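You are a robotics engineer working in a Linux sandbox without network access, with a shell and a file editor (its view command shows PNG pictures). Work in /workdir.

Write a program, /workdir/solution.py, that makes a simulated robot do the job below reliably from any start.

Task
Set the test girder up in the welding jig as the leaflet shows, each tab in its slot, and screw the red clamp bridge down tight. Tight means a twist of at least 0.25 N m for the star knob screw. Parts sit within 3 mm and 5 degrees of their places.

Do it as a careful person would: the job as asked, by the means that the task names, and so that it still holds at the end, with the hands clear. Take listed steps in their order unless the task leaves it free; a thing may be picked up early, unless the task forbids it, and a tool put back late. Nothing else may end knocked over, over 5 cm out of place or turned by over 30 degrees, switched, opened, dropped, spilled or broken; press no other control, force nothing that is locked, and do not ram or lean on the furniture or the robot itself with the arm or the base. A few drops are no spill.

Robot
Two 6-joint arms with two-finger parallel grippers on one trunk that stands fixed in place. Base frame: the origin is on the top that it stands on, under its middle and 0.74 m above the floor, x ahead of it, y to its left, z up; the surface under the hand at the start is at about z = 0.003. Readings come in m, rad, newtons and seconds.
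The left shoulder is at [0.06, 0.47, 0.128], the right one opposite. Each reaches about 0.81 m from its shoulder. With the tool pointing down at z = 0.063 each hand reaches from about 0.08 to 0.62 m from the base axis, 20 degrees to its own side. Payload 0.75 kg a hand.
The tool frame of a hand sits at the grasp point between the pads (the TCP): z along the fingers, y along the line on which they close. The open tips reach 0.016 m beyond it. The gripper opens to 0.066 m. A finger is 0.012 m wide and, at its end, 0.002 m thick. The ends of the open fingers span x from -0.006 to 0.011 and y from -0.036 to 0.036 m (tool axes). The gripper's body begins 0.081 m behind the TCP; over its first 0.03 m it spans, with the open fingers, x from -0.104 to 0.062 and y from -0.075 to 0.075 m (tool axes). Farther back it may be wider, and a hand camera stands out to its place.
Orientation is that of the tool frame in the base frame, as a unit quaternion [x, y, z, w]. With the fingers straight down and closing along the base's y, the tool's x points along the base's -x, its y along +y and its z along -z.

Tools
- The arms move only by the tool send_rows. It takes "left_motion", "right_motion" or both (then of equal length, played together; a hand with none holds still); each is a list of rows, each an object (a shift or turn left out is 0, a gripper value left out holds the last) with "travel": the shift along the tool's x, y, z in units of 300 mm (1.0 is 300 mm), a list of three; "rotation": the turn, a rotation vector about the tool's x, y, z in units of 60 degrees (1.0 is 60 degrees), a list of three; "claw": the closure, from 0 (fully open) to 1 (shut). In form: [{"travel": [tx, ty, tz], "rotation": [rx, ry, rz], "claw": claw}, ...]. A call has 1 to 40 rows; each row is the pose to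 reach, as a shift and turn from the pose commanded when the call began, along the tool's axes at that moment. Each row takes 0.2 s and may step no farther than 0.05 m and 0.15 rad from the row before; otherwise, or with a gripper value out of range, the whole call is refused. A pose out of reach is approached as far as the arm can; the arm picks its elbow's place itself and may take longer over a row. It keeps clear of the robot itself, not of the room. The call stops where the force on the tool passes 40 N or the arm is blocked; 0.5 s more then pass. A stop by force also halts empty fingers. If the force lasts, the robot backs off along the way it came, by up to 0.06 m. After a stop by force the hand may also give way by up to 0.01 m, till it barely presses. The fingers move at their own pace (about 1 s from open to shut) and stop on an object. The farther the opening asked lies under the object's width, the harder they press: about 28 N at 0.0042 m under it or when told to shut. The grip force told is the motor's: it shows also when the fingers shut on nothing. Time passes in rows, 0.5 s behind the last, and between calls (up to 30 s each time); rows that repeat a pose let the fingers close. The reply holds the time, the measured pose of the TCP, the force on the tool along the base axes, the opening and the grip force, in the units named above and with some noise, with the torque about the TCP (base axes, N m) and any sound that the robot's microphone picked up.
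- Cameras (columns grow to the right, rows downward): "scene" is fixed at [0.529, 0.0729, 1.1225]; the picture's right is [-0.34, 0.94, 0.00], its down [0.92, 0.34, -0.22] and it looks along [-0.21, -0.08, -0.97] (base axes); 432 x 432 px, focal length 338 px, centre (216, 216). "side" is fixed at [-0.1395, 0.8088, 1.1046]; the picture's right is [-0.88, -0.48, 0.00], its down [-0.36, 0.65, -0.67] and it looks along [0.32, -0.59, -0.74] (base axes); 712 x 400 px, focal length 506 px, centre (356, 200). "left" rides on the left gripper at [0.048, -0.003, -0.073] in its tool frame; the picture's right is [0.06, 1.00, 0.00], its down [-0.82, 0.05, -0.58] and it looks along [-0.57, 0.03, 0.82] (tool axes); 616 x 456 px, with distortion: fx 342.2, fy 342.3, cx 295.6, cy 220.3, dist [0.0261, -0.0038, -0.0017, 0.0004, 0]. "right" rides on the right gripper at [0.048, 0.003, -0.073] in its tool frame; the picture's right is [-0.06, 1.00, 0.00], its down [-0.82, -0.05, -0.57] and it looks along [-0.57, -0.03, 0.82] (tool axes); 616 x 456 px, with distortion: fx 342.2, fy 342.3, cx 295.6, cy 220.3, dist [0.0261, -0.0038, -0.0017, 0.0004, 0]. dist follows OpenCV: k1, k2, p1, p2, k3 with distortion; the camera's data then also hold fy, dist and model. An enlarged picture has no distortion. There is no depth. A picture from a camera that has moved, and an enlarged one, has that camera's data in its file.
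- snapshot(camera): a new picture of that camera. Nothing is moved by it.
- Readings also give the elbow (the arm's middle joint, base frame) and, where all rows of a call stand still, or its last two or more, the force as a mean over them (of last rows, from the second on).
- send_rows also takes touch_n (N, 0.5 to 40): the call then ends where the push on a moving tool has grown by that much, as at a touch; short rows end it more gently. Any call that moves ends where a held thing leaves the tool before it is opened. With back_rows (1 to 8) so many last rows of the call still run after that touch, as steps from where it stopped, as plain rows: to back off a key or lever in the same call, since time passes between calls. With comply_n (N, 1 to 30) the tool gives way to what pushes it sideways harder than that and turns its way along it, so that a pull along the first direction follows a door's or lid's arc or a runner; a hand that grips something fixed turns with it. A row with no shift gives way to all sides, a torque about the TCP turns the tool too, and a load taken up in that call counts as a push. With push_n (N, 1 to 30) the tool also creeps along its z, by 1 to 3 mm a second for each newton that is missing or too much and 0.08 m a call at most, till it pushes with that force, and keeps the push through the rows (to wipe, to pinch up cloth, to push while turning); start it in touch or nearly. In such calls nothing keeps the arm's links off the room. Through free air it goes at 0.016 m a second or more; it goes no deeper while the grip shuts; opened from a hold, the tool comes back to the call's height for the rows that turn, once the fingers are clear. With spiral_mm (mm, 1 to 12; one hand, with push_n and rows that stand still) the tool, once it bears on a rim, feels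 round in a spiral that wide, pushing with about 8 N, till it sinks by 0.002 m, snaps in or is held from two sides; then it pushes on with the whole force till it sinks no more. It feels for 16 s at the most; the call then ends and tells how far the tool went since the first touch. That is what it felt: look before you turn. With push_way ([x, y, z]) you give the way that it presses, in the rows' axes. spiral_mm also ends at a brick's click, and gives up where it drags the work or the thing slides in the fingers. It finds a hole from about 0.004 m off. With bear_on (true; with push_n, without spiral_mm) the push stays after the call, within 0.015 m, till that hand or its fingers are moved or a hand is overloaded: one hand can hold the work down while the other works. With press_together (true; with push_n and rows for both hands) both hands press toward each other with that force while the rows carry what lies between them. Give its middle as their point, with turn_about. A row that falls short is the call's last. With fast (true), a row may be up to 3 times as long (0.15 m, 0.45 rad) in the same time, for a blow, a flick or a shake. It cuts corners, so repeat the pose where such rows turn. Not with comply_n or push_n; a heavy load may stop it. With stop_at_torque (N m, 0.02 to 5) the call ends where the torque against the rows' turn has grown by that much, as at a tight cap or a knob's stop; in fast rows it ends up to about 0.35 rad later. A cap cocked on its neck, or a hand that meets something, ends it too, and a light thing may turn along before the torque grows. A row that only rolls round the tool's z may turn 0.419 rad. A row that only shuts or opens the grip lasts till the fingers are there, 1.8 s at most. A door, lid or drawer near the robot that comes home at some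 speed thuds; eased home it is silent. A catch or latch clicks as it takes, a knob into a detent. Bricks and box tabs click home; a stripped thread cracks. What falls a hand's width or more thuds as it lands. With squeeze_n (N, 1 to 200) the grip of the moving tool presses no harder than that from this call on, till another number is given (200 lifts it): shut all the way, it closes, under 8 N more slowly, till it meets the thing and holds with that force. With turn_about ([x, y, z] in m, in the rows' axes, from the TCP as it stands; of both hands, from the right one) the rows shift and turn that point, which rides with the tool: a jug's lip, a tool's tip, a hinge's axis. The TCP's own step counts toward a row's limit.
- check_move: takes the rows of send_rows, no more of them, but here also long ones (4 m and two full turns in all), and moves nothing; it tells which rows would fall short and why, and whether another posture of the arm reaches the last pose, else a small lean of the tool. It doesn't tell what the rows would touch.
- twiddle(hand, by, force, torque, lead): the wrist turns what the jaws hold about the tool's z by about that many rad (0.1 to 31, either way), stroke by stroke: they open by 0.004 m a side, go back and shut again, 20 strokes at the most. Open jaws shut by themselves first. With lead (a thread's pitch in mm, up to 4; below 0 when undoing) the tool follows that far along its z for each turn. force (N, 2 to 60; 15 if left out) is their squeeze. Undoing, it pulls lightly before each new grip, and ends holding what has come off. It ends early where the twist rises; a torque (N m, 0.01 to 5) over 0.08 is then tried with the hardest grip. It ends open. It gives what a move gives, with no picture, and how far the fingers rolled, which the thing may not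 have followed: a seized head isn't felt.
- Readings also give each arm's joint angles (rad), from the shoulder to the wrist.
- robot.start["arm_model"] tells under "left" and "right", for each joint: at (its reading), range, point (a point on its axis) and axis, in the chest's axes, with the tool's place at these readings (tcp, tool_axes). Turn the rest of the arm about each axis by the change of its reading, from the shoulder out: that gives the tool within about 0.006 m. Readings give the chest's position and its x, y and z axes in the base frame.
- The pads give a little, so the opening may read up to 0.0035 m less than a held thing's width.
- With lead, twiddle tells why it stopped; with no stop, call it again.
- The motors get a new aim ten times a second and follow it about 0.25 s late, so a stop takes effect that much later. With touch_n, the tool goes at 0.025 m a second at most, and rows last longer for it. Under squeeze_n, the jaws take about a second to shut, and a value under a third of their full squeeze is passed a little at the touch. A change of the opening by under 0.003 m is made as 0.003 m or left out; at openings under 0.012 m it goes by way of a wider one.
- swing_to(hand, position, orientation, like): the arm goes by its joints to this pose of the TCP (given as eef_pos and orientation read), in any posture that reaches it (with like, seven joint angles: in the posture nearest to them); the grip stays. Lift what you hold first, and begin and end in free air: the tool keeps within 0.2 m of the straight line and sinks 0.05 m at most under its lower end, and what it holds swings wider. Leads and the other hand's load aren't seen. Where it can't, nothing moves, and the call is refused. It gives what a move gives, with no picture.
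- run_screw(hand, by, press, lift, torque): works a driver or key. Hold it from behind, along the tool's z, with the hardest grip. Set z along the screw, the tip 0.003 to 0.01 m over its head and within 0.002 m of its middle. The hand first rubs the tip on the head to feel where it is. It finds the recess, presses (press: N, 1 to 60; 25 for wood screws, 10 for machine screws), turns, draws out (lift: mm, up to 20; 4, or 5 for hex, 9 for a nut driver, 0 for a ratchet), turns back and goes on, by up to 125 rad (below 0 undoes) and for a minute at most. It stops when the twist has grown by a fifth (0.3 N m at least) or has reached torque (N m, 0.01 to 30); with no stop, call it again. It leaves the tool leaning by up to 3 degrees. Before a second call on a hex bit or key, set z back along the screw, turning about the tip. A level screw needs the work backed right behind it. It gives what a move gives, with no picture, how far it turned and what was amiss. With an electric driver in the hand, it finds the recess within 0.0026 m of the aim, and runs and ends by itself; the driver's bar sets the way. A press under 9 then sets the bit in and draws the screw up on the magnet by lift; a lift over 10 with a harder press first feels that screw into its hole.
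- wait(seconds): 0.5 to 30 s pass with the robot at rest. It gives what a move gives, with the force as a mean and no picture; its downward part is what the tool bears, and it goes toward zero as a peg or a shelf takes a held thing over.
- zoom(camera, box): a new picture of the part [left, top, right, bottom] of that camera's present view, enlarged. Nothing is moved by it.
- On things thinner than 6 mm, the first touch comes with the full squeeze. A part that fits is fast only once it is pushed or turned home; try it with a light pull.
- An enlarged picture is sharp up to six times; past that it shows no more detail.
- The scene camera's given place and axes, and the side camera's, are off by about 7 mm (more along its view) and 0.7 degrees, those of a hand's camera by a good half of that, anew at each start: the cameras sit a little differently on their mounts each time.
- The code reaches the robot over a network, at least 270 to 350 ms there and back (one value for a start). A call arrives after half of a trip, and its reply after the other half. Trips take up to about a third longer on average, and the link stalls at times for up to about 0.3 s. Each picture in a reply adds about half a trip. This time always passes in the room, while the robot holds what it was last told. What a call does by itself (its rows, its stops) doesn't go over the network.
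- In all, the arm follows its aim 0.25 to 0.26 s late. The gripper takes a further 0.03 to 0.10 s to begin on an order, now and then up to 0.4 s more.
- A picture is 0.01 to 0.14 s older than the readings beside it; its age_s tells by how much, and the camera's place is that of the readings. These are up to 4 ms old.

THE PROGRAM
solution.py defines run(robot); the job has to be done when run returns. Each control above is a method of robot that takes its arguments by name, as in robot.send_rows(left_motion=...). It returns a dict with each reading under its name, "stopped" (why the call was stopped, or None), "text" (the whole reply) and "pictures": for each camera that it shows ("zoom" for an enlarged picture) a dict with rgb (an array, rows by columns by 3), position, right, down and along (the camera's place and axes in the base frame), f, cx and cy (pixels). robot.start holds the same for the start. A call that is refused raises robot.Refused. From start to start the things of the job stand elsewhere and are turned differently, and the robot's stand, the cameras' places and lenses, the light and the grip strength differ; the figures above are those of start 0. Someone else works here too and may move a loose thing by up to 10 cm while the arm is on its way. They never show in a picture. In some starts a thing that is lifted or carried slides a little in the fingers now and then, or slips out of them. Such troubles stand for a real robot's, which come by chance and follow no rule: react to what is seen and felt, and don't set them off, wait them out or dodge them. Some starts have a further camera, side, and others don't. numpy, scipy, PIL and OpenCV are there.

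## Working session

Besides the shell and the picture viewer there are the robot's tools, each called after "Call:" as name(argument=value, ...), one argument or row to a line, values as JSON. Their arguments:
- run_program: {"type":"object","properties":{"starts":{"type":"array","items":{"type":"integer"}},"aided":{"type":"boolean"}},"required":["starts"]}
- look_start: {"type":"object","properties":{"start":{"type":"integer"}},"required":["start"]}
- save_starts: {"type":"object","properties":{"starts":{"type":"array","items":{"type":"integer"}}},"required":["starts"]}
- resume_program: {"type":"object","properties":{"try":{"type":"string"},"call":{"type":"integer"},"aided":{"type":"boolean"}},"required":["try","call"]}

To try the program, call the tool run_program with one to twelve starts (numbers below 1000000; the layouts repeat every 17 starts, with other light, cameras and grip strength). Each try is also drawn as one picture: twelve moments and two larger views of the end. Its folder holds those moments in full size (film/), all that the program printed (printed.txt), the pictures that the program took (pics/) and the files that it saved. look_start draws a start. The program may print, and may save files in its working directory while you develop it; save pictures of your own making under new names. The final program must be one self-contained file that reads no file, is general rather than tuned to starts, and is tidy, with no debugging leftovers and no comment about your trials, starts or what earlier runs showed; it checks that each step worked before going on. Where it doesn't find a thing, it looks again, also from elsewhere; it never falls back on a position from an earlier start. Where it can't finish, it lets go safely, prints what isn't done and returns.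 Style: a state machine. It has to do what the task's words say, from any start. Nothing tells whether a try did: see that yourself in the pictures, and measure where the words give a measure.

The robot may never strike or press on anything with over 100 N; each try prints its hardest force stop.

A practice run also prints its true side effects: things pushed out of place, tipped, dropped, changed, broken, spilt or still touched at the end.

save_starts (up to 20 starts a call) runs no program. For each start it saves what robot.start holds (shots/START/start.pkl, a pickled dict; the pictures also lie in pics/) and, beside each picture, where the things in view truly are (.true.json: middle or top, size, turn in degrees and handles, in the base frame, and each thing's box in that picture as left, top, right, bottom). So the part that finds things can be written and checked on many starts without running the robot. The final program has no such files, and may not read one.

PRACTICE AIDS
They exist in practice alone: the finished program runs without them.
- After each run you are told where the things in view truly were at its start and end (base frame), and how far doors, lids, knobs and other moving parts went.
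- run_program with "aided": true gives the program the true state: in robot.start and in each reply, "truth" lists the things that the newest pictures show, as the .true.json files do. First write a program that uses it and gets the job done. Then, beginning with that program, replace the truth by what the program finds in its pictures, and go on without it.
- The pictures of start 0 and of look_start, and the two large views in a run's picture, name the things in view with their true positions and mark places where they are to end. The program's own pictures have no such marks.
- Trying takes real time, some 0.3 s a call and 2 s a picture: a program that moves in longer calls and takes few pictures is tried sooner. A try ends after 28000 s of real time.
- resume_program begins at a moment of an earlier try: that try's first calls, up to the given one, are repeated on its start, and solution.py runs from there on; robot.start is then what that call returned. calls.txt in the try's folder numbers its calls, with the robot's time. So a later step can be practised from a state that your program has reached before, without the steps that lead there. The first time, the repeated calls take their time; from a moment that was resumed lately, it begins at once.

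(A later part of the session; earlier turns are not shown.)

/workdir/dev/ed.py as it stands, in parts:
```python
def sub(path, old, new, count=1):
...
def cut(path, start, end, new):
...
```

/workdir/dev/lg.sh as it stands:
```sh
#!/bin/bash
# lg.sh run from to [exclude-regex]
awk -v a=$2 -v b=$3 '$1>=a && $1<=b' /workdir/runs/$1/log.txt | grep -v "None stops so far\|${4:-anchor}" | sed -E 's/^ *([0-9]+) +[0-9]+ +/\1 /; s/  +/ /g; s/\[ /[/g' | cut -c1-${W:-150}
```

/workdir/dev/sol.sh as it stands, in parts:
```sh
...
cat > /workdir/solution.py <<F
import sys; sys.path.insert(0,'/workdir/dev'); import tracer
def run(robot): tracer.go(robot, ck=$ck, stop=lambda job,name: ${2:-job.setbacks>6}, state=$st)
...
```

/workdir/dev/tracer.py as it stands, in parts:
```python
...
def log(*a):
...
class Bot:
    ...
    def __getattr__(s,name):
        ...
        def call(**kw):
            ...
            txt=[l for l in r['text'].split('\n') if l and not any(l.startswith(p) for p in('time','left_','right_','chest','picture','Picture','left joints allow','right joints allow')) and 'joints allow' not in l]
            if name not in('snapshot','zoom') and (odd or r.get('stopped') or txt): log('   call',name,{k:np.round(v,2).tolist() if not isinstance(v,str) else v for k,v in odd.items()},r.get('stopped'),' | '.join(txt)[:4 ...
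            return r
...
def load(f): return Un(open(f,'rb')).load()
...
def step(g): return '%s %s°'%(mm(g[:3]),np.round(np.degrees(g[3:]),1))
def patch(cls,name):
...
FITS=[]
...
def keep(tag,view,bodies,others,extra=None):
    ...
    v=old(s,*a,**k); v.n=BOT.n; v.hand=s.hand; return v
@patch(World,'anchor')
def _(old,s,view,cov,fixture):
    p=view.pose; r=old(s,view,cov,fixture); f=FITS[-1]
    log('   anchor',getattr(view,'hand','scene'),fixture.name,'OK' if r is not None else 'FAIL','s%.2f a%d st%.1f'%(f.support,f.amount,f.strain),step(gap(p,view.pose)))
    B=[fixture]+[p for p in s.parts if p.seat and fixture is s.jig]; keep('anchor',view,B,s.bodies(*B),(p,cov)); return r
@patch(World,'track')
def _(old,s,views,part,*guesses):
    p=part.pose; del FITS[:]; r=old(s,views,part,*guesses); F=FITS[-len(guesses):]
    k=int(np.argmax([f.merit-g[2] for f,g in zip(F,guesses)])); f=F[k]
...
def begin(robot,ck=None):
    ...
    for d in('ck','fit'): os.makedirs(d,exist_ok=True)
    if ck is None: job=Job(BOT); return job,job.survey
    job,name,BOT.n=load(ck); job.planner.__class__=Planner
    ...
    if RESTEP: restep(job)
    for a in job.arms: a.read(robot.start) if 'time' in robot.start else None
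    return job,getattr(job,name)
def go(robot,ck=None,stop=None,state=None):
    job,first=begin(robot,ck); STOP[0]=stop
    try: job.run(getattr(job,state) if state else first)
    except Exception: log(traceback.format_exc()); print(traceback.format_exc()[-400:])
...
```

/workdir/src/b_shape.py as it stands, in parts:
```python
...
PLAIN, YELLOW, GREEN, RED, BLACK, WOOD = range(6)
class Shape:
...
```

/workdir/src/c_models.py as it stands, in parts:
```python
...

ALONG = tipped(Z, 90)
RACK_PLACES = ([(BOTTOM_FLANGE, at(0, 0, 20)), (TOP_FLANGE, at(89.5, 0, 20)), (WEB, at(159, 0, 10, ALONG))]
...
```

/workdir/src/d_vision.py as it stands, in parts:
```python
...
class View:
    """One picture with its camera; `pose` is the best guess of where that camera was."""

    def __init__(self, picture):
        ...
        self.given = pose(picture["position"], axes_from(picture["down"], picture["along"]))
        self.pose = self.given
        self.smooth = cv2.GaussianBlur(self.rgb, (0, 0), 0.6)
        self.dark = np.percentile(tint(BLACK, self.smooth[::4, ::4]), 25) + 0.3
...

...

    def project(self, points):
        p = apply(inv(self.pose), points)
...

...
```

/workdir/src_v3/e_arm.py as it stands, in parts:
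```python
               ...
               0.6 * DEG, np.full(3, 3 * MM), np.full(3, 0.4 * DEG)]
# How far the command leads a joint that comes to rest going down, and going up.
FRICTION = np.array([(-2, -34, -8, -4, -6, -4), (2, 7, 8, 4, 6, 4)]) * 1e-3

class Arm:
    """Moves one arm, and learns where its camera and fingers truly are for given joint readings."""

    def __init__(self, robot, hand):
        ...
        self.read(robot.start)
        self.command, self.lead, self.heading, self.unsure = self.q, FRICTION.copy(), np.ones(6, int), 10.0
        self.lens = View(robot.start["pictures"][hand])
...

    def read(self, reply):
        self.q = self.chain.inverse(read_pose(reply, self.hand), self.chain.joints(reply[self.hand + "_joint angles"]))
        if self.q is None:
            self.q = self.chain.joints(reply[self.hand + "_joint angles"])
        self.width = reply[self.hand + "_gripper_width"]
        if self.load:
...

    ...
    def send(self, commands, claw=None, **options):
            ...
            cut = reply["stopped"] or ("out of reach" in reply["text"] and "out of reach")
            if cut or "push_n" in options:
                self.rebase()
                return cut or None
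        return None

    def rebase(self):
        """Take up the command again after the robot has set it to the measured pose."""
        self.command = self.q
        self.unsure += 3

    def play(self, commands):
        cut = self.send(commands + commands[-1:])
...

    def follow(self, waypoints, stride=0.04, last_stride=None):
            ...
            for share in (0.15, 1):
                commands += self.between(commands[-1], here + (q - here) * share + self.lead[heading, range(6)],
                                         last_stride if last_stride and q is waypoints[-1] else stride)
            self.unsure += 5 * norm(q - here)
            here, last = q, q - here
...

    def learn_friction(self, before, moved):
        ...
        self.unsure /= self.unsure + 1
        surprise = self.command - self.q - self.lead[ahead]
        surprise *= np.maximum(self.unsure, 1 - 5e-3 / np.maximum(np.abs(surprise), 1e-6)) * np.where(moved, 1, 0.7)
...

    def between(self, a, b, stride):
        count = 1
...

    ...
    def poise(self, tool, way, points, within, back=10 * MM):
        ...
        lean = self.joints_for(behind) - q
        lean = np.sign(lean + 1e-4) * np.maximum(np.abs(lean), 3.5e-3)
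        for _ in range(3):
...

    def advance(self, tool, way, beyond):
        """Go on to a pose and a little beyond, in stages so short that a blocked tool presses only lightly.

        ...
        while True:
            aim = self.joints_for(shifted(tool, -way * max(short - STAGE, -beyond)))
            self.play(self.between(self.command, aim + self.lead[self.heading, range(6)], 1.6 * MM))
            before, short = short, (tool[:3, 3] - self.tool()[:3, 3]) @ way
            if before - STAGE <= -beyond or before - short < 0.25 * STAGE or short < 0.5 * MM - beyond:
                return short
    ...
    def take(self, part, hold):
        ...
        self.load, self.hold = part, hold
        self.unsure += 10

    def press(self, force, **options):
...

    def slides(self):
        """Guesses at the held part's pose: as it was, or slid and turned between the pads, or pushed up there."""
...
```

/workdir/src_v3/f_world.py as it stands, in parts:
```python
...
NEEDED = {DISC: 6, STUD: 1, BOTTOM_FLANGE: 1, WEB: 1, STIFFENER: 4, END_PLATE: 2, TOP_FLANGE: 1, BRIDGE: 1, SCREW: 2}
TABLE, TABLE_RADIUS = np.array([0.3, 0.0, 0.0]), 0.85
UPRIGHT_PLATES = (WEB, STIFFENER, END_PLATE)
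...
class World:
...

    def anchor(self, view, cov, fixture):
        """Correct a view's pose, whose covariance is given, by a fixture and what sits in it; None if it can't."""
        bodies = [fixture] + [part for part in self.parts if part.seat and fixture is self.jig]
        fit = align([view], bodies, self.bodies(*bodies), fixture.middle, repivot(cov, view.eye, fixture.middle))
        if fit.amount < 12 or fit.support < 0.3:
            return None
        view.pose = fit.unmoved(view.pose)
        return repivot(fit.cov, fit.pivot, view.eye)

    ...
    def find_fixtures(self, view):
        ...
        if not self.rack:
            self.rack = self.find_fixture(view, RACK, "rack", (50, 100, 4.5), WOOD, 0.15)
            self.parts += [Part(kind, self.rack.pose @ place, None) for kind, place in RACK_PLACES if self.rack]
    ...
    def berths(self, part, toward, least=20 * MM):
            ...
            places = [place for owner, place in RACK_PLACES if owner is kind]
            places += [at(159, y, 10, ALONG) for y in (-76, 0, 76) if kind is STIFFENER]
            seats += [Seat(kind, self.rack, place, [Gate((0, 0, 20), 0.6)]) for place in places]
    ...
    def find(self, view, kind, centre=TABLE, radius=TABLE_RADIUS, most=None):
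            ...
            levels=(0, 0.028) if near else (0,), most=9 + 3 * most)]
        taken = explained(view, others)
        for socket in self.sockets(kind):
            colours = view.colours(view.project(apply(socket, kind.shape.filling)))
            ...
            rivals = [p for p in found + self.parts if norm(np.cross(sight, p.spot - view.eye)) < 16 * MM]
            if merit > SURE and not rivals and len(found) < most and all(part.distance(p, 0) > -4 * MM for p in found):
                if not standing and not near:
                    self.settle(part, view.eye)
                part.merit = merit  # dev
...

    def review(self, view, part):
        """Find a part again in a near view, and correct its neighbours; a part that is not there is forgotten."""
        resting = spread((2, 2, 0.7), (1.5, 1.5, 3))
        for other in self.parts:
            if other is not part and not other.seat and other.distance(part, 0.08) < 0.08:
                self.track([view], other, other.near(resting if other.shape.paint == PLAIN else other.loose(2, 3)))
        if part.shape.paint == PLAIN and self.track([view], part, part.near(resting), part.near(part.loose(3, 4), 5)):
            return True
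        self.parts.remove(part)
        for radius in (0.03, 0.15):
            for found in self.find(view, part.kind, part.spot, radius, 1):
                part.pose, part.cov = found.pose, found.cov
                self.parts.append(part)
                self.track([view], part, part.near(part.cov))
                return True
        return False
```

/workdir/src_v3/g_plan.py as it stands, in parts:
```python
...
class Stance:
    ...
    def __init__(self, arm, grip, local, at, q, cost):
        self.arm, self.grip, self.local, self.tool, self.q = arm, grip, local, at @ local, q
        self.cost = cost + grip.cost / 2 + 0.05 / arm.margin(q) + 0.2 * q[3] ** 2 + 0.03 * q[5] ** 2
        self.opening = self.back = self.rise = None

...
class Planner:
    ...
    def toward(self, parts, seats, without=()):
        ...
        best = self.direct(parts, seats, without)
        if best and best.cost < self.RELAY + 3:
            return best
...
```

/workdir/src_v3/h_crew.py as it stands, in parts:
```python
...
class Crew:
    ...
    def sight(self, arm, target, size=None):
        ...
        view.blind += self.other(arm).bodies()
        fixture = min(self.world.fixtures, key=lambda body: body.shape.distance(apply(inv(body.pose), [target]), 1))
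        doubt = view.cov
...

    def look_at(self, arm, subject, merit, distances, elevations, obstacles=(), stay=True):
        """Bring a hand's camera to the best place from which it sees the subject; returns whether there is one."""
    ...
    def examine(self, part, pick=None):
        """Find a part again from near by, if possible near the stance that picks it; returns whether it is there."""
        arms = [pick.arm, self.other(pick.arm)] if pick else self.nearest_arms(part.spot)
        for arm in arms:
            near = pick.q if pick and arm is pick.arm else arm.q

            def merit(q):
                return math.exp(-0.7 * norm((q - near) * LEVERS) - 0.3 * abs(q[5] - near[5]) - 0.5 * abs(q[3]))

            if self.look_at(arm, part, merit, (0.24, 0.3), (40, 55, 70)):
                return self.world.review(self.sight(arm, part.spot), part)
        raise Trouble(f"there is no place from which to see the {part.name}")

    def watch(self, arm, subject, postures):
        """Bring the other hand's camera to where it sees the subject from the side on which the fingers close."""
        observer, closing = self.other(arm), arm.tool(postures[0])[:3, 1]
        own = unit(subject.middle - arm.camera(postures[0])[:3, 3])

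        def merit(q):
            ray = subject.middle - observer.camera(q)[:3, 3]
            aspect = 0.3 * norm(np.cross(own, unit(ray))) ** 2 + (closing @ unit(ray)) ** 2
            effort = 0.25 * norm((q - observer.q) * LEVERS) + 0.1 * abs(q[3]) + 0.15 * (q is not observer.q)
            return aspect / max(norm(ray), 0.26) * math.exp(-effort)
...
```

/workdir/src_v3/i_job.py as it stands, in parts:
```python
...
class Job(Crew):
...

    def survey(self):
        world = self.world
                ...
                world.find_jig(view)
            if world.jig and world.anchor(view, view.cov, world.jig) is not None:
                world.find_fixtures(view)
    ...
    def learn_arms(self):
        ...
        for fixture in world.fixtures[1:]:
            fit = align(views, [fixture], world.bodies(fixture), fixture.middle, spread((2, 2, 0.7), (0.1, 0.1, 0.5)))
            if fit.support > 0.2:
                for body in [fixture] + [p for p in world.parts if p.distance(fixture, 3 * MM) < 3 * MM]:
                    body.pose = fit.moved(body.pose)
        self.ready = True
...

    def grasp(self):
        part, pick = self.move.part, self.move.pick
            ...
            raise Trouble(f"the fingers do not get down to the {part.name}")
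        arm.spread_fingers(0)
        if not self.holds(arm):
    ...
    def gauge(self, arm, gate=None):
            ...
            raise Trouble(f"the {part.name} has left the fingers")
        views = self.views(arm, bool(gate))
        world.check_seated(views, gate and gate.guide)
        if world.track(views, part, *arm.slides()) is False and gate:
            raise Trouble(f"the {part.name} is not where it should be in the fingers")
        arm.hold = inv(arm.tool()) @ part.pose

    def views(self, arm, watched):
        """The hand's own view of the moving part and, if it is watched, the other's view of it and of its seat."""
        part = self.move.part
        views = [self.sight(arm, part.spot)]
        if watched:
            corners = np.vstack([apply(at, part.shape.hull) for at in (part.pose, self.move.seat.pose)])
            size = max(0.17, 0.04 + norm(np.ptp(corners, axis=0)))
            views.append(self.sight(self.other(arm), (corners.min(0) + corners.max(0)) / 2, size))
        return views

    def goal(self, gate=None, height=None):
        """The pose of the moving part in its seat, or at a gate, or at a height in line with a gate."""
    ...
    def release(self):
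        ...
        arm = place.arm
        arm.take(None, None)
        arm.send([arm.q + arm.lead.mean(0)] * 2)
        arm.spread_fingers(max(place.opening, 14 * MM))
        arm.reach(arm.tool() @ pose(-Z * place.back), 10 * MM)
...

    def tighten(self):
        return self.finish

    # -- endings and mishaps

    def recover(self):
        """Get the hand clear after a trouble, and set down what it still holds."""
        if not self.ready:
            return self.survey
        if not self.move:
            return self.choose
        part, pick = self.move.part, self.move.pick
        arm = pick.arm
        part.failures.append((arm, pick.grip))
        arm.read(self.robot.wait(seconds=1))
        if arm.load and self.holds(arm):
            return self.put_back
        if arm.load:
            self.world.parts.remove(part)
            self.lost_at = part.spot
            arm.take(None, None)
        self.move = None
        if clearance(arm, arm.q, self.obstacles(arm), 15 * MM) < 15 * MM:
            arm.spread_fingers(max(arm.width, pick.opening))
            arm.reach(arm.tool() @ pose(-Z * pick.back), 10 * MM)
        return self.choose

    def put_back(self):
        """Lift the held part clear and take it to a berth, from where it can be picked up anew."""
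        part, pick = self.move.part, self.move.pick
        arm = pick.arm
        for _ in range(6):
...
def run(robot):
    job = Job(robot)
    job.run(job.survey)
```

```bash
cd /workdir; cat > /tmp/e2.py <<'E'
import sys; sys.path.insert(0,'/workdir/dev')
from ed import *
A='src/e_arm.py'
cut(A,"# How far the command leads","\n\nclass Arm","""# How far the command leads a joint that comes to rest going down, and going up; what each N m on the shoulder adds.
FRICTION = np.array([(-2.3, -12, -12, -2, -5.5, -2), (2.5, 10, 2, 3, 2, 2.3)]) * 1e-3
DROOP = np.array([(0, -4.6, 0, 0, 0, 0), (0, -2.3, 0, 0, 0, 0)]) * 1e-3
""")
sub(A,"self.command, self.lead, self.heading, self.unsure = self.q, FRICTION.copy(), np.ones(6, int), 10.0","self.command, self.friction, self.heading, self.unsure = self.q, FRICTION.copy(), np.ones(6, int), 0.0")
cut(A,"        self.q = self.chain.inverse(read_pose(reply","        self.width = reply","""        self.reading = list(reply[self.hand + "_joint angles"])
        q = self.chain.inverse(read_pose(reply, self.hand), self.chain.joints(self.reading))
        self.q = self.chain.joints(self.reading) if q is None else q
""")
sub(A,"""            if cut or "push_n" in options:
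                self.rebase()
                return cut or None""","""            if cut or "push_n" in options:
                self.command = self.q
                return cut or None""")
cut(A,"    def rebase(self)","    def play(",'''    def leads(self, q):
        """How far the command has to lead each joint, going down and going up."""
        return self.friction + DROOP * self.weights(q)[0]

    def aim(self, q):
        return q + self.leads(q)[self.heading, range(6)]

    def sync(self):
        """Give the robot a whole command for where the arm is; rows only tell it changes."""
        self.command = self.q + self.leads(self.q).mean(0)
        at = self.chain.forward(self.command)
        with contextlib.suppress(self.robot.Refused):
            self.read(self.robot.swing_to(hand=self.hand, position=at[:3, 3].tolist(), like=self.reading,
                                          orientation=Rotation.from_matrix(at[:3, :3]).as_quat().tolist()))

    def relax(self):
        """Stop pressing on whatever the tool touches."""
        self.send([self.q + self.leads(self.q).mean(0)] * 2)

''')
sub(A,"here + (q - here) * share + self.lead[heading, range(6)],","self.aim(here + (q - here) * share),")
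sub(A,"self.unsure += 5 * norm(q - here)","self.unsure += 1.5 * norm(q - here)")
cut(A,"        surprise = self.command - self.q","    def between","""        surprise = self.command - self.aim(self.q)
        surprise *= np.maximum(self.unsure, 1 - 5e-3 / np.maximum(np.abs(surprise), 1e-6)) * np.where(moved, 1, 0.7)
        self.friction[ahead] += surprise
        self.friction[behind] += surprise * np.where(self.heading == before, 0.7, 0.3)
        self.friction += (FRICTION - self.friction) * 0.08
        band = np.maximum(self.friction[1] - self.friction[0], 0.5 * np.ptp(FRICTION, axis=0))
        self.friction[behind] = self.friction[ahead] + band * (1 - 2 * self.heading)

""")
sub(A,"np.maximum(np.abs(lean), 3.5e-3)","np.maximum(np.abs(lean), np.array([3, 7, 5, 3, 4, 3]) * 1e-3)")
sub(A,"aim + self.lead[self.heading, range(6)], 1.6 * MM)","self.aim(aim), 1.6 * MM)")
sub(A,"            aim = self.joints_for(shifted(tool, -way * max(short - STAGE, -beyond)))\n            self.play(self.between(self.command, self.aim(aim), 1.6 * MM))",
      "            q = self.joints_for(shifted(tool, -way * max(short - STAGE, -beyond)))\n            self.play(self.between(self.command, self.aim(q), 1.6 * MM))")
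sub(A,"self.unsure += 10\n","self.unsure += 3\n")
sub(A,'''    def slides(self):''','''    def twist(self, turn, torque):
        """Turn the knob between the open fingers down its thread; returns what the robot tells of it."""
        reply = self.robot.twiddle(hand=self.hand, by=turn, torque=torque, lead=PITCH / MM)
        self.read(reply)
        self.command = self.aim(self.q)
        return reply

    def slides(self):''')
M='src/c_models.py'
sub(M,"ALONG = tipped(Z, 90)","PITCH = 1.5 * MM\nKNOB = Grip(at(z=30, turn=axes_from(Y, -Z)), 38 * MM, 0)\nALONG = tipped(Z, 90)")

W='src/f_world.py'
sub(W,"(50, 100, 4.5), WOOD","(50, 100, 10), WOOD")
sub(W,"for y in (-76, 0, 76) if kind is STIFFENER","for y in (-45, 45) if kind is STIFFENER")
sub(W,"""            if merit > SURE and not rivals and len(found) < most and all(part.distance(p, 0) > -4 * MM for p in found):
                if not standing and not near:
                    self.settle(part, view.eye)""","""            if merit > SURE and not rivals and len(found) < most and all(part.distance(p, 0) > -4 * MM for p in found):
                if not standing and not near:
                    self.settle(part, view.eye)""")
sub(W,"""        taken = explained(view, others)
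        for socket""","""        guesses = [entry for entry in guesses if abs(entry[0][1, 3]) < TABLE_SIDE]
        taken = explained(view, others)
        for socket""")
sub(W,"TABLE, TABLE_RADIUS = np.array([0.3, 0.0, 0.0]), 0.85","TABLE, TABLE_RADIUS, TABLE_SIDE = np.array([0.3, 0.0, 0.0]), 0.85, 0.64")
cut(W,"    def review(",None,'''    def review(self, view, part):
        """Find a part again in a near view, and correct its neighbours; returns whether it is there."""
        resting = spread((2, 2, 0.7), (1.5, 1.5, 3))
        for other in self.parts:
            if other is not part and not other.seat and other.distance(part, 0.08) < 0.08:
                self.follow(view, other, other.near(resting if other.shape.paint == PLAIN else other.loose(2, 3)))
        if part.shape.paint == PLAIN and self.follow(view, part, part.near(resting), part.near(part.loose(3, 4), 5)):
            return True
        self.parts.remove(part)
        found = self.find(view, part.kind, part.spot, 0.03, 1) or self.find(view, part.kind, part.spot, 0.15, 1)
        self.parts.append(part)
        if found:
            part.pose, part.cov = found[0].pose, found[0].cov
            self.follow(view, part, part.near(part.cov))
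        return bool(found)

    def follow(self, view, part, *guesses):
        """Track a loose part; where it lies on the bare table, that tells how far off it is."""
        seen = self.track([view], part, *guesses)
        if seen and abs(part.bottom) < 7 * MM and all(part.distance(body, 3 * MM) == 3 * MM for body in self.fixtures):
            self.settle(part, view.eye)
        return seen
''')

P='src/g_plan.py'
sub(P,"""        self.cost = cost + grip.cost / 2 + 0.05 / arm.margin(q) + 0.2 * q[3] ** 2 + 0.03 * q[5] ** 2
""","""        stretch, upward_gaze = max(0.0, 0.95 - q[2]), max(0.0, self.tool[2, :3] @ arm.eye[:3, 2] + 0.55)
        self.cost = (cost + grip.cost / 2 + 0.05 / arm.margin(q) + 0.2 * q[3] ** 2 + 0.03 * q[5] ** 2
                     + 30 * stretch ** 2 + 3 * upward_gaze)
""")
sub(P,"best.cost < self.RELAY + 3","best.cost < self.RELAY + 2")

C='src/h_crew.py'
cut(C,"        fixture = min(self.world.fixtures","    def look_at",'''        world, below = self.world, [np.r_[target[:2], 5 * MM]]
        fixtures = sorted(world.fixtures, key=lambda body: body.shape.distance(apply(inv(body.pose), below), 1))
        if np.trace(view.cov[:3, :3]) > (8 * MM) ** 2:
            fixtures = fixtures[:1]
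            self.place_by_rings(view)
        for fixture in fixtures:
            if world.anchor(view, fixture):
                if not arm.load:
                    arm.learn(view, view.cov + spread(0.8, 0.2) * (fixture is not world.jig))
                arm.trim(view)
                break
        if arm.load:
            arm.load.pose = view.pose @ inv(arm.eye) @ arm.hold
        return view

    def place_by_rings(self, view):
        jig = self.world.jig
        pairs = ring_pairs(view, jig.pose)
        if pairs:
            fit = fit_points(view, apply(jig.pose, pairs[0]), pairs[1], view.eye, view.cov)
            view.pose, view.cov = fit.unmoved(view.pose), 4 * fit.cov + spread(1, 0.3)

''')
cut(C,"        arms = [pick.arm, self.other(pick.arm)] if pick","    def watch(",'''        arms = [pick.arm, self.other(pick.arm)] if pick else self.nearest_arms(part.spot)
        faces, eyes = unit(1 / part.shape.half), []

        def merit(q):
            eye = arm.camera(q)[:3, 3]
            broadside = min(1.0, np.abs(unit(eye - part.spot) @ part.pose[:3, :3]) @ faces / 0.5)
            effort = 0.7 * norm((q - near) * LEVERS) + 0.3 * abs(q[5] - near[5]) + 0.5 * abs(q[3])
            return broadside ** 2 * math.exp(-effort) * all(norm(eye - other) > 0.12 for other in eyes)

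        for arm in np.repeat(arms, 2):
            near = pick.q if pick and arm is pick.arm else arm.q
            if len(eyes) < 2 and self.look_at(arm, part, merit, (0.24, 0.3), (40, 55, 70)):
                view = self.sight(arm, part.spot)
                if self.world.review(view, part):
                    return True
                eyes.append(view.eye)
        self.world.parts.remove(part)
        return False

''')
sub(W,"""    def anchor(self, view, cov, fixture):
        \"\"\"Correct a view's pose, whose covariance is given, by a fixture and what sits in it; None if it can't.\"\"\"""","""    def anchor(self, view, fixture):
        \"\"\"Correct a view's pose and covariance by a fixture and what sits in it; returns whether that worked.\"\"\"""")
sub(W,"""repivot(cov, view.eye, fixture.middle))
        if fit.amount < 12 or fit.support < 0.3:
            return None
        view.pose = fit.unmoved(view.pose)
        return repivot(fit.cov, fit.pivot, view.eye)""","""repivot(view.cov, view.eye, fixture.middle))
        if fit.amount < 12 or fit.support < 0.3:
            return False
        view.pose = fit.unmoved(view.pose)
        view.cov = repivot(fit.cov, fit.pivot, view.eye)
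        return True""")
sub('src/d_vision.py',"""    def project(self, points):""","""    def doubt_at(self, point):
        \"\"\"The covariance that the doubt about the camera's pose gives to a thing at a point.\"\"\"
        return repivot(self.cov, self.eye, point)

    def project(self, points):""")
sub(W,"repivot(view.cov, view.eye, fixture.middle))","view.doubt_at(fixture.middle))")
sub('src/d_vision.py',"self.pose = self.given\n","self.pose, self.cov = self.given, None\n")
sub('src/d_vision.py','`pose` is the best guess of where that camera was."""','`pose` is the best guess of where that camera was, `cov` its covariance."""')

J='src/i_job.py'
sub(J,"world.anchor(view, view.cov, world.jig) is not None","world.anchor(view, world.jig)")
sub(J,"world.anchor(view, view.cov, world.jig)","world.anchor(view, world.jig)")
sub(J,"""    def survey(self):""","""    def wake(self):
        for arm in self.arms:
            arm.sync()
        return self.survey

    def survey(self):""")
sub(J,"job.run(job.survey)","job.run(job.wake)")
sub(J,"""spread((2, 2, 0.7), (0.1, 0.1, 0.5)))
            if fit.support > 0.2:
                for body in [fixture] + [p for p in world.parts if p.distance(fixture, 3 * MM) < 3 * MM]:
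                    body.pose = fit.moved(body.pose)""","""spread((2, 2, 0.05), (0, 0, 0.5)))
            if fit.support > 0.2:
                for body in [fixture] + [p for p in world.parts if p.distance(fixture, 3 * MM) < 3 * MM]:
                    body.pose = fit.moved(body.pose)""")
cut(J,"    def grasp(self):","        arm.spread_fingers(0)",'''    def hover(self):
        """Bring the open hand before the part, and look at it from there."""
        part, pick = self.move.part, self.move.pick
        arm = pick.arm
        self.make_way(arm, [pick.q])
        self.travel(arm, arm.joints_for(pick.tool @ pose(-Z * pick.back)))
        arm.spread_fingers(pick.opening)
        return self.sight(arm, part.spot)

    def straddle(self):
        """Bring the open fingers to both sides of the part; returns the tool's pose that was aimed at."""
        part, pick = self.move.part, self.move.pick
        arm, tool = pick.arm, part.pose @ pick.local
        way, play = tool[:3, 2], (pick.opening - pick.grip.width) / 2
        arm.poise(shifted(tool, -way * 20 * MM), way, [PINCH], play / 4)
        short = arm.advance(tool, way, 0)
        if short > 1.5 * MM and arm.advance(tool, way, min(short, 5 * MM), 1.5) > 4 * MM:
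            raise Trouble(f"the fingers do not get down to the {part.name}")
        return tool

    def grasp(self):
        part, pick = self.move.part, self.move.pick
        arm, view = pick.arm, self.hover()
        if part.seat:
            self.world.check_seated([view], part.kind)
            if not part.leans:
                return self.choose
        elif self.world.follow(view, part, part.near(part.cov + part.loose(1.2, 1.5)), part.near(part.loose(5, 6), 5)) is False:
            raise Trouble(f"the {part.name} is no longer where it was")
        tool = self.straddle()
''')
sub(A,"def advance(self, tool, way, beyond):","def advance(self, tool, way, beyond, firmness=1.0):")
sub(A,"max(short - STAGE, -beyond)","max(short - firmness * STAGE, -beyond)")
sub(A,"if before - STAGE <= -beyond or","if before - firmness * STAGE <= -beyond or")
cut(J,"        views = self.views(arm, bool(gate))","    def views(",'''        views = self.views(arm, bool(gate))
        adrift = views[0].doubt_at(part.spot)
        if gate and np.trace(adrift[:3, :3]) > (1.2 * MM) ** 2:
            # The hand's own camera has no fixture in sight: it tells the hold, and the other one where the hand is.
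            world.check_seated(views[1:], gate.guide)
            world.track(views[:1], part, *arm.slides())
            held = part.pose
            seen = world.track(views[1:], part, part.near(part.cov + adrift), part.near(4 * (part.cov + adrift), 5))
            arm.base = part.pose @ inv(held) @ arm.base
        else:
            world.check_seated(views, gate and gate.guide)
            seen = world.track(views, part, *arm.slides())
        if gate and seen is False:
            raise Trouble(f"the {part.name} is not where it should be in the fingers")
        arm.hold = inv(arm.tool()) @ part.pose

''')
sub(J,"        arm.send([arm.q + arm.lead.mean(0)] * 2)\n","        arm.relax()\n")
sub(J,"        arm.take(None, None)\n        arm.relax()\n","        arm.relax()\n        arm.take(None, None)\n")
cut(J,"    def tighten(self):","    # -- endings",'''    def tighten(self):
        """Bring a hand straight over a screw that is not tight yet."""
        slack = [part for part in self.world.seated(SCREW) if part not in self.tight]
        if not slack:
            return self.finish
        part = slack[0]
        site = self.planner.site(part, holds=[(arm, KNOB) for arm in self.arms])
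        self.move = cheapest_move(part, site, site)
        if not self.move:
            raise Trouble(f"no hand gets over the {part.name}")
        self.move.seat, pick = part.seat, self.move.pick
        self.watch(pick.arm, part, [pick.q, pick.arm.joints_for(pick.tool @ pose(-Z * pick.back))])
        self.hover()
        self.straddle()
        return self.turn

    def turn(self):
        part, pick = self.move.part, self.move.pick
        arm = pick.arm
        for _ in range(4):
            reply = arm.twist(20, 0.45)
            self.world.track(self.views(arm, True), part, part.near(part.loose((0.7, 0.7, 4), 1)))
            if "no stop" not in reply["text"] and part.place[2] < JIG_TOP + 87 * MM:
                break
        self.tight.append(part)
        arm.reach(arm.tool() @ pose(-Z * pick.back), 10 * MM)
        arm.sync()
        self.move = None
        return self.choose

''')
T='dev/tracer.py'
cut(T,"@patch(World,'anchor')","@patch(World,'track')","""@patch(World,'anchor')
def _(old,s,view,fixture):
    p,cov=view.pose,view.cov; r=old(s,view,fixture); f=FITS[-1]
    if r or f.extent: log('   anchor',getattr(view,'hand','scene'),fixture.name,'OK' if r else 'FAIL','s%.2f a%d st%.1f'%(f.support,f.amount,f.strain),step(gap(p,view.pose)))
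    B=[fixture]+[p for p in s.parts if p.seat and fixture is s.jig]
    if r or f.extent: keep('anchor',view,B,s.bodies(*B),(p,cov))
    return r
""")
sub(T,"return job,job.survey","return job,job.wake")
sub(T,"    return job,getattr(job,name)","""    for a in job.arms:
        if not hasattr(a,'friction'): a.friction=FRICTION.copy(); a.sync()
    for b,sh in((job.world.rack,RACK),(job.world.block,BLOCK)):
        if b: b.shape=sh
    return job,getattr(job,name)""")
sub(T,"' | '.join(txt)[:420]","' | '.join(txt)[:700]")
E
python /tmp/e2.py; grep -n "\.lead\b\|rebase" src/*.py; cd src && python -c "import i_job" ; cd ..; dev/sol.sh 017_start58/ck/0742_choose.pkl "job.setbacks>4"
```

```text
(no output)
```

Call:
resume_program(
  try="017_start58",
  call=742,
  aided=true,
)

```text
start 58: the program ran to its end; ended at 1643 s after 22 calls; force stops 0; side effects: none; picture: runs/018_start58/film.png
truly, at the start (base frame, m): dark bottom flange middle [0.226, 0.385, 0.023], turned -90.0 degrees; bright top flange middle [0.316, 0.385, 0.023], turned -90.0 degrees; long web plate middle [0.385, 0.385, 0.04], turned -90.0 degrees; narrow stiffener middle [0.452, 0.497, 0.037], turned -90.0 degrees; narrow stiffener middle [0.452, 0.452, 0.037], turned -90.0 degrees; narrow stiffener middle [0.452, 0.407, 0.037], turned -90.0 degrees; narrow stiffener middle [0.452, 0.362, 0.037], turned -90.0 degrees; girder end plate middle [0.452, 0.317, 0.037], turned -90.0 degrees; girder end plate middle [0.452, 0.272, 0.037], turned -90.0 degrees; yellow stop disc middle [0.092, -0.21, 0.017], turned 105.0 degrees; yellow stop disc middle [0.628, -0.272, 0.017], turned 99.0 degrees; yellow stop disc middle [0.39, -0.083, 0.017], turned -135.0 degrees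; yellow stop disc middle [0.558, -0.293, 0.017], turned 29.0 degrees; yellow stop disc middle [0.419, -0.007, 0.017], turned 177.0 degrees; yellow stop disc middle [0.224, -0.467, 0.017], turned -23.0 degrees; brass earth stud middle [0.452, -0.199, 0.058], turned -90.0 degrees
truly, at the end (base frame, m): dark bottom flange middle [0.278, 0.049, 0.033], turned -90.0 degrees; bright top flange middle [0.278, 0.049, 0.099], turned -90.0 degrees; long web plate middle [0.278, 0.049, 0.066], turned -90.0 degrees; narrow stiffener middle [0.293, 0.077, 0.063], turned -90.0 degrees; narrow stiffener middle [0.293, 0.021, 0.063], turned -90.0 degrees; narrow stiffener middle [0.262, 0.021, 0.063], turned -90.0 degrees; narrow stiffener middle [0.262, 0.077, 0.063], turned 90.0 degrees; girder end plate middle [0.277, -0.047, 0.063], turned -90.0 degrees; girder end plate middle [0.278, 0.145, 0.063], turned -90.0 degrees; yellow stop disc middle [0.278, 0.175, 0.027], turned 31.0 degrees; yellow stop disc middle [0.228, 0.125, 0.027], turned -157.0 degrees; yellow stop disc middle [0.328, -0.025, 0.027], turned -106.0 degrees; yellow stop disc middle [0.278, -0.075, 0.027], turned 73.0 degrees; yellow stop disc middle [0.328, 0.125, 0.027], turned 176.0 degrees; yellow stop disc middle [0.228, -0.025, 0.027], turned -23.0 degrees; brass earth stud middle [0.328, -0.075, 0.042], turned -62.0 degrees
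Trouble: the star knob screw is no longer where it was
Trouble: the star knob screw is no longer where it was
Trouble: the star knob screw is no longer where it was
calls 764 real 70 s cpu 10 s seated 17
```

```bash
cd /workdir; W=190 dev/lg.sh 018_start58 742 801 "zzzz"; head -3 runs/018_start58/calls.txt; ls runs/018_start58/pics
```

```text
743 call swing_to {'hand': 'left', 'position': [0.31, 0.26, 0.23], 'like': [0.25, -0.28, 0.0, 2.08, 0.82, 1.27, -1.62], 'orientation': [0.68, 0.63, -0.27, 0.28]} None 
744 call swing_to {'hand': 'right', 'position': [0.27, 0.06, 0.19], 'like': [1.25, 0.74, 0.0, 0.63, -0.18, 1.64, 1.22], 'orientation': [-0.0, 0.99, 0.05, 0.11]} None 
744 == choose 
744 == inspect right star knob screw [169. -227. 18.] -> jig [50. 0. 96.] lean 35/50 cost 2.3
745 follow right 1 miss [0.1 1.8 1.3] [0.2 -0.2 -0.1]° at [204. -226. 151.] w41.4 F [5. 8. 2.]
746 claw right 66.0 -> 65.5 moved [-0. -0.2 0.2] [0.2 0.2 -0. ]°
747 track r star knob screw False g0 m-6 s0.33 a14 st1.3 at [224. -318.1 24.6] 
747 find star knob screw 1.6s 0.54[167. -228. 16.] t83
747 track r star knob screw True g0 m16 s0.54 a34 st0.1 [-0.1 -0. -0.3] [-0.1 0.1 0. ]° at [167. -227.5 15.2] 
747 == grasp right star knob screw [169. -227. 20.] -> jig [50. 0. 96.] lean 35/50 cost 2.3
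748 follow right 1 miss [0.7 -1.3 -0.5] [0.4 0. 0.1]° at [185. -204. 65.] w65.5 F [-5. -9. 0.]
749 claw right 56.0 -> 55.5 moved [0. 0.3 0.1] [0. 0. 0.1]°
750 track r star knob screw False g0 m-6/-13 s0.34 a15 st1.4 at [169.2 -227. 20.1] 
750 !! TROUBLE the star knob screw is no longer where it was
750 == recover 
751 call wait {'seconds': 1} None 
751 == choose 
751 == inspect right star knob screw [169. -227. 20.] -> jig [-50. 0. 96.] lean 27/59 cost 2.4
752 follow right 1 miss [-0.7 -1.3 -1.1] [-0.1 0.2 -0.3]° at [204. -229. 151.] w55.5 F [6. 9. 3.]
753 claw right 66.0 -> 65.5 moved [-0.1 -0.2 -0.1] [0. -0. -0.]°
754 track r star knob screw False g0 m-4 s0.36 a14 st0.7 at [224. -318.1 24.6] 
754 find star knob screw 1.4s 0.54[167. -227. 15.] t83
754 track r star knob screw True g0 m17 s0.55 a35 st0.0 [-0.1 -0. -0.1] [-0. 0.1 0. ]° at [166.6 -227.4 14.5] 
754 == grasp right star knob screw [169. -227. 20.] -> jig [-50. 0. 96.] lean 27/59 cost 2.4
755 follow right 1 miss [2.6 4.2 1.4] [0.1 0. 0.2]° at [179. -202. 71.] w65.5 F [-4. -9. -1.]
756 claw right 56.0 -> 55.5 moved [0.1 0.2 -0.2] [-0. -0. -0.]°
757 track r star knob screw False g0 m-3/-7 s0.37 a19 st1.1 at [169.1 -226.9 20.1] 
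757 !! TROUBLE the star knob screw is no longer where it was
757 == recover 
758 call wait {'seconds': 1} None 
758 == choose 
758 == inspect right star knob screw [169. -227. 20.] -> jig [50. 0. 96.] lean 43/40 cost 2.6
759 follow right 1 miss [-0.1 -0.7 -0.9] [-0.1 -0.1 -0.4]° at [190. -204. 151.] w55.5 F [4. 11. 1.]
760 claw right 66.0 -> 65.5 moved [0.3 -0.5 0.2] [0.3 -0. 0.1]°
761 anchor right block OK s0.84 a21 st0.6 [-0.3 0. -0. ] [-0. 0.1 0. ]°
761 track r star knob screw True g0 m11 s0.47 a29 st0.9 [-1.4 -0.7 -0.3] [-0.2 -0.1 -0.8]° at [222.4 -318.7 24.4] 
761 find star knob screw 1.6s 0.51[167. -229. 15.] t83
761 track r star knob screw True g0 m13 s0.53 a32 st0.0 [-0. -0. -0.] [0. -0.1 -0. ]° at [166.8 -228.7 14.7] 
761 == grasp right star knob screw [169. -227. 20.] -> jig [50. 0. 96.] lean 43/40 cost 2.6
762 follow right 1 miss [-2.6 -1.6 -1.3] [-0. -0.2 0. ]° at [194. -209. 61.] w65.5 F [-7. -8. 0.]
763 claw right 56.0 -> 55.5 moved [0.1 0.1 -0.2] [0.1 0.2 0.1]°
764 track r star knob screw False g0 m-8/-18 s0.32 a11 st0.8 at [168.6 -227.1 20.1] 
764 !! TROUBLE the star knob screw is no longer where it was
764 == recover 
764 STOP
1 4.0 s send_rows
2 10.7 s send_rows
3 11.1 s snapshot
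800_zoom.json
800_zoom.png
805_right.json
805_right.png
808_right.json
808_right.png
812_right.json
812_right.png
815_right.json
815_right.png
819_right.json
819_right.png
822_right.json
822_right.png
```

```bash
cd /workdir; python dev/show.py 018_start58 3 560 747 750 757 761 764 764:raw
```

```text
(no output)
```

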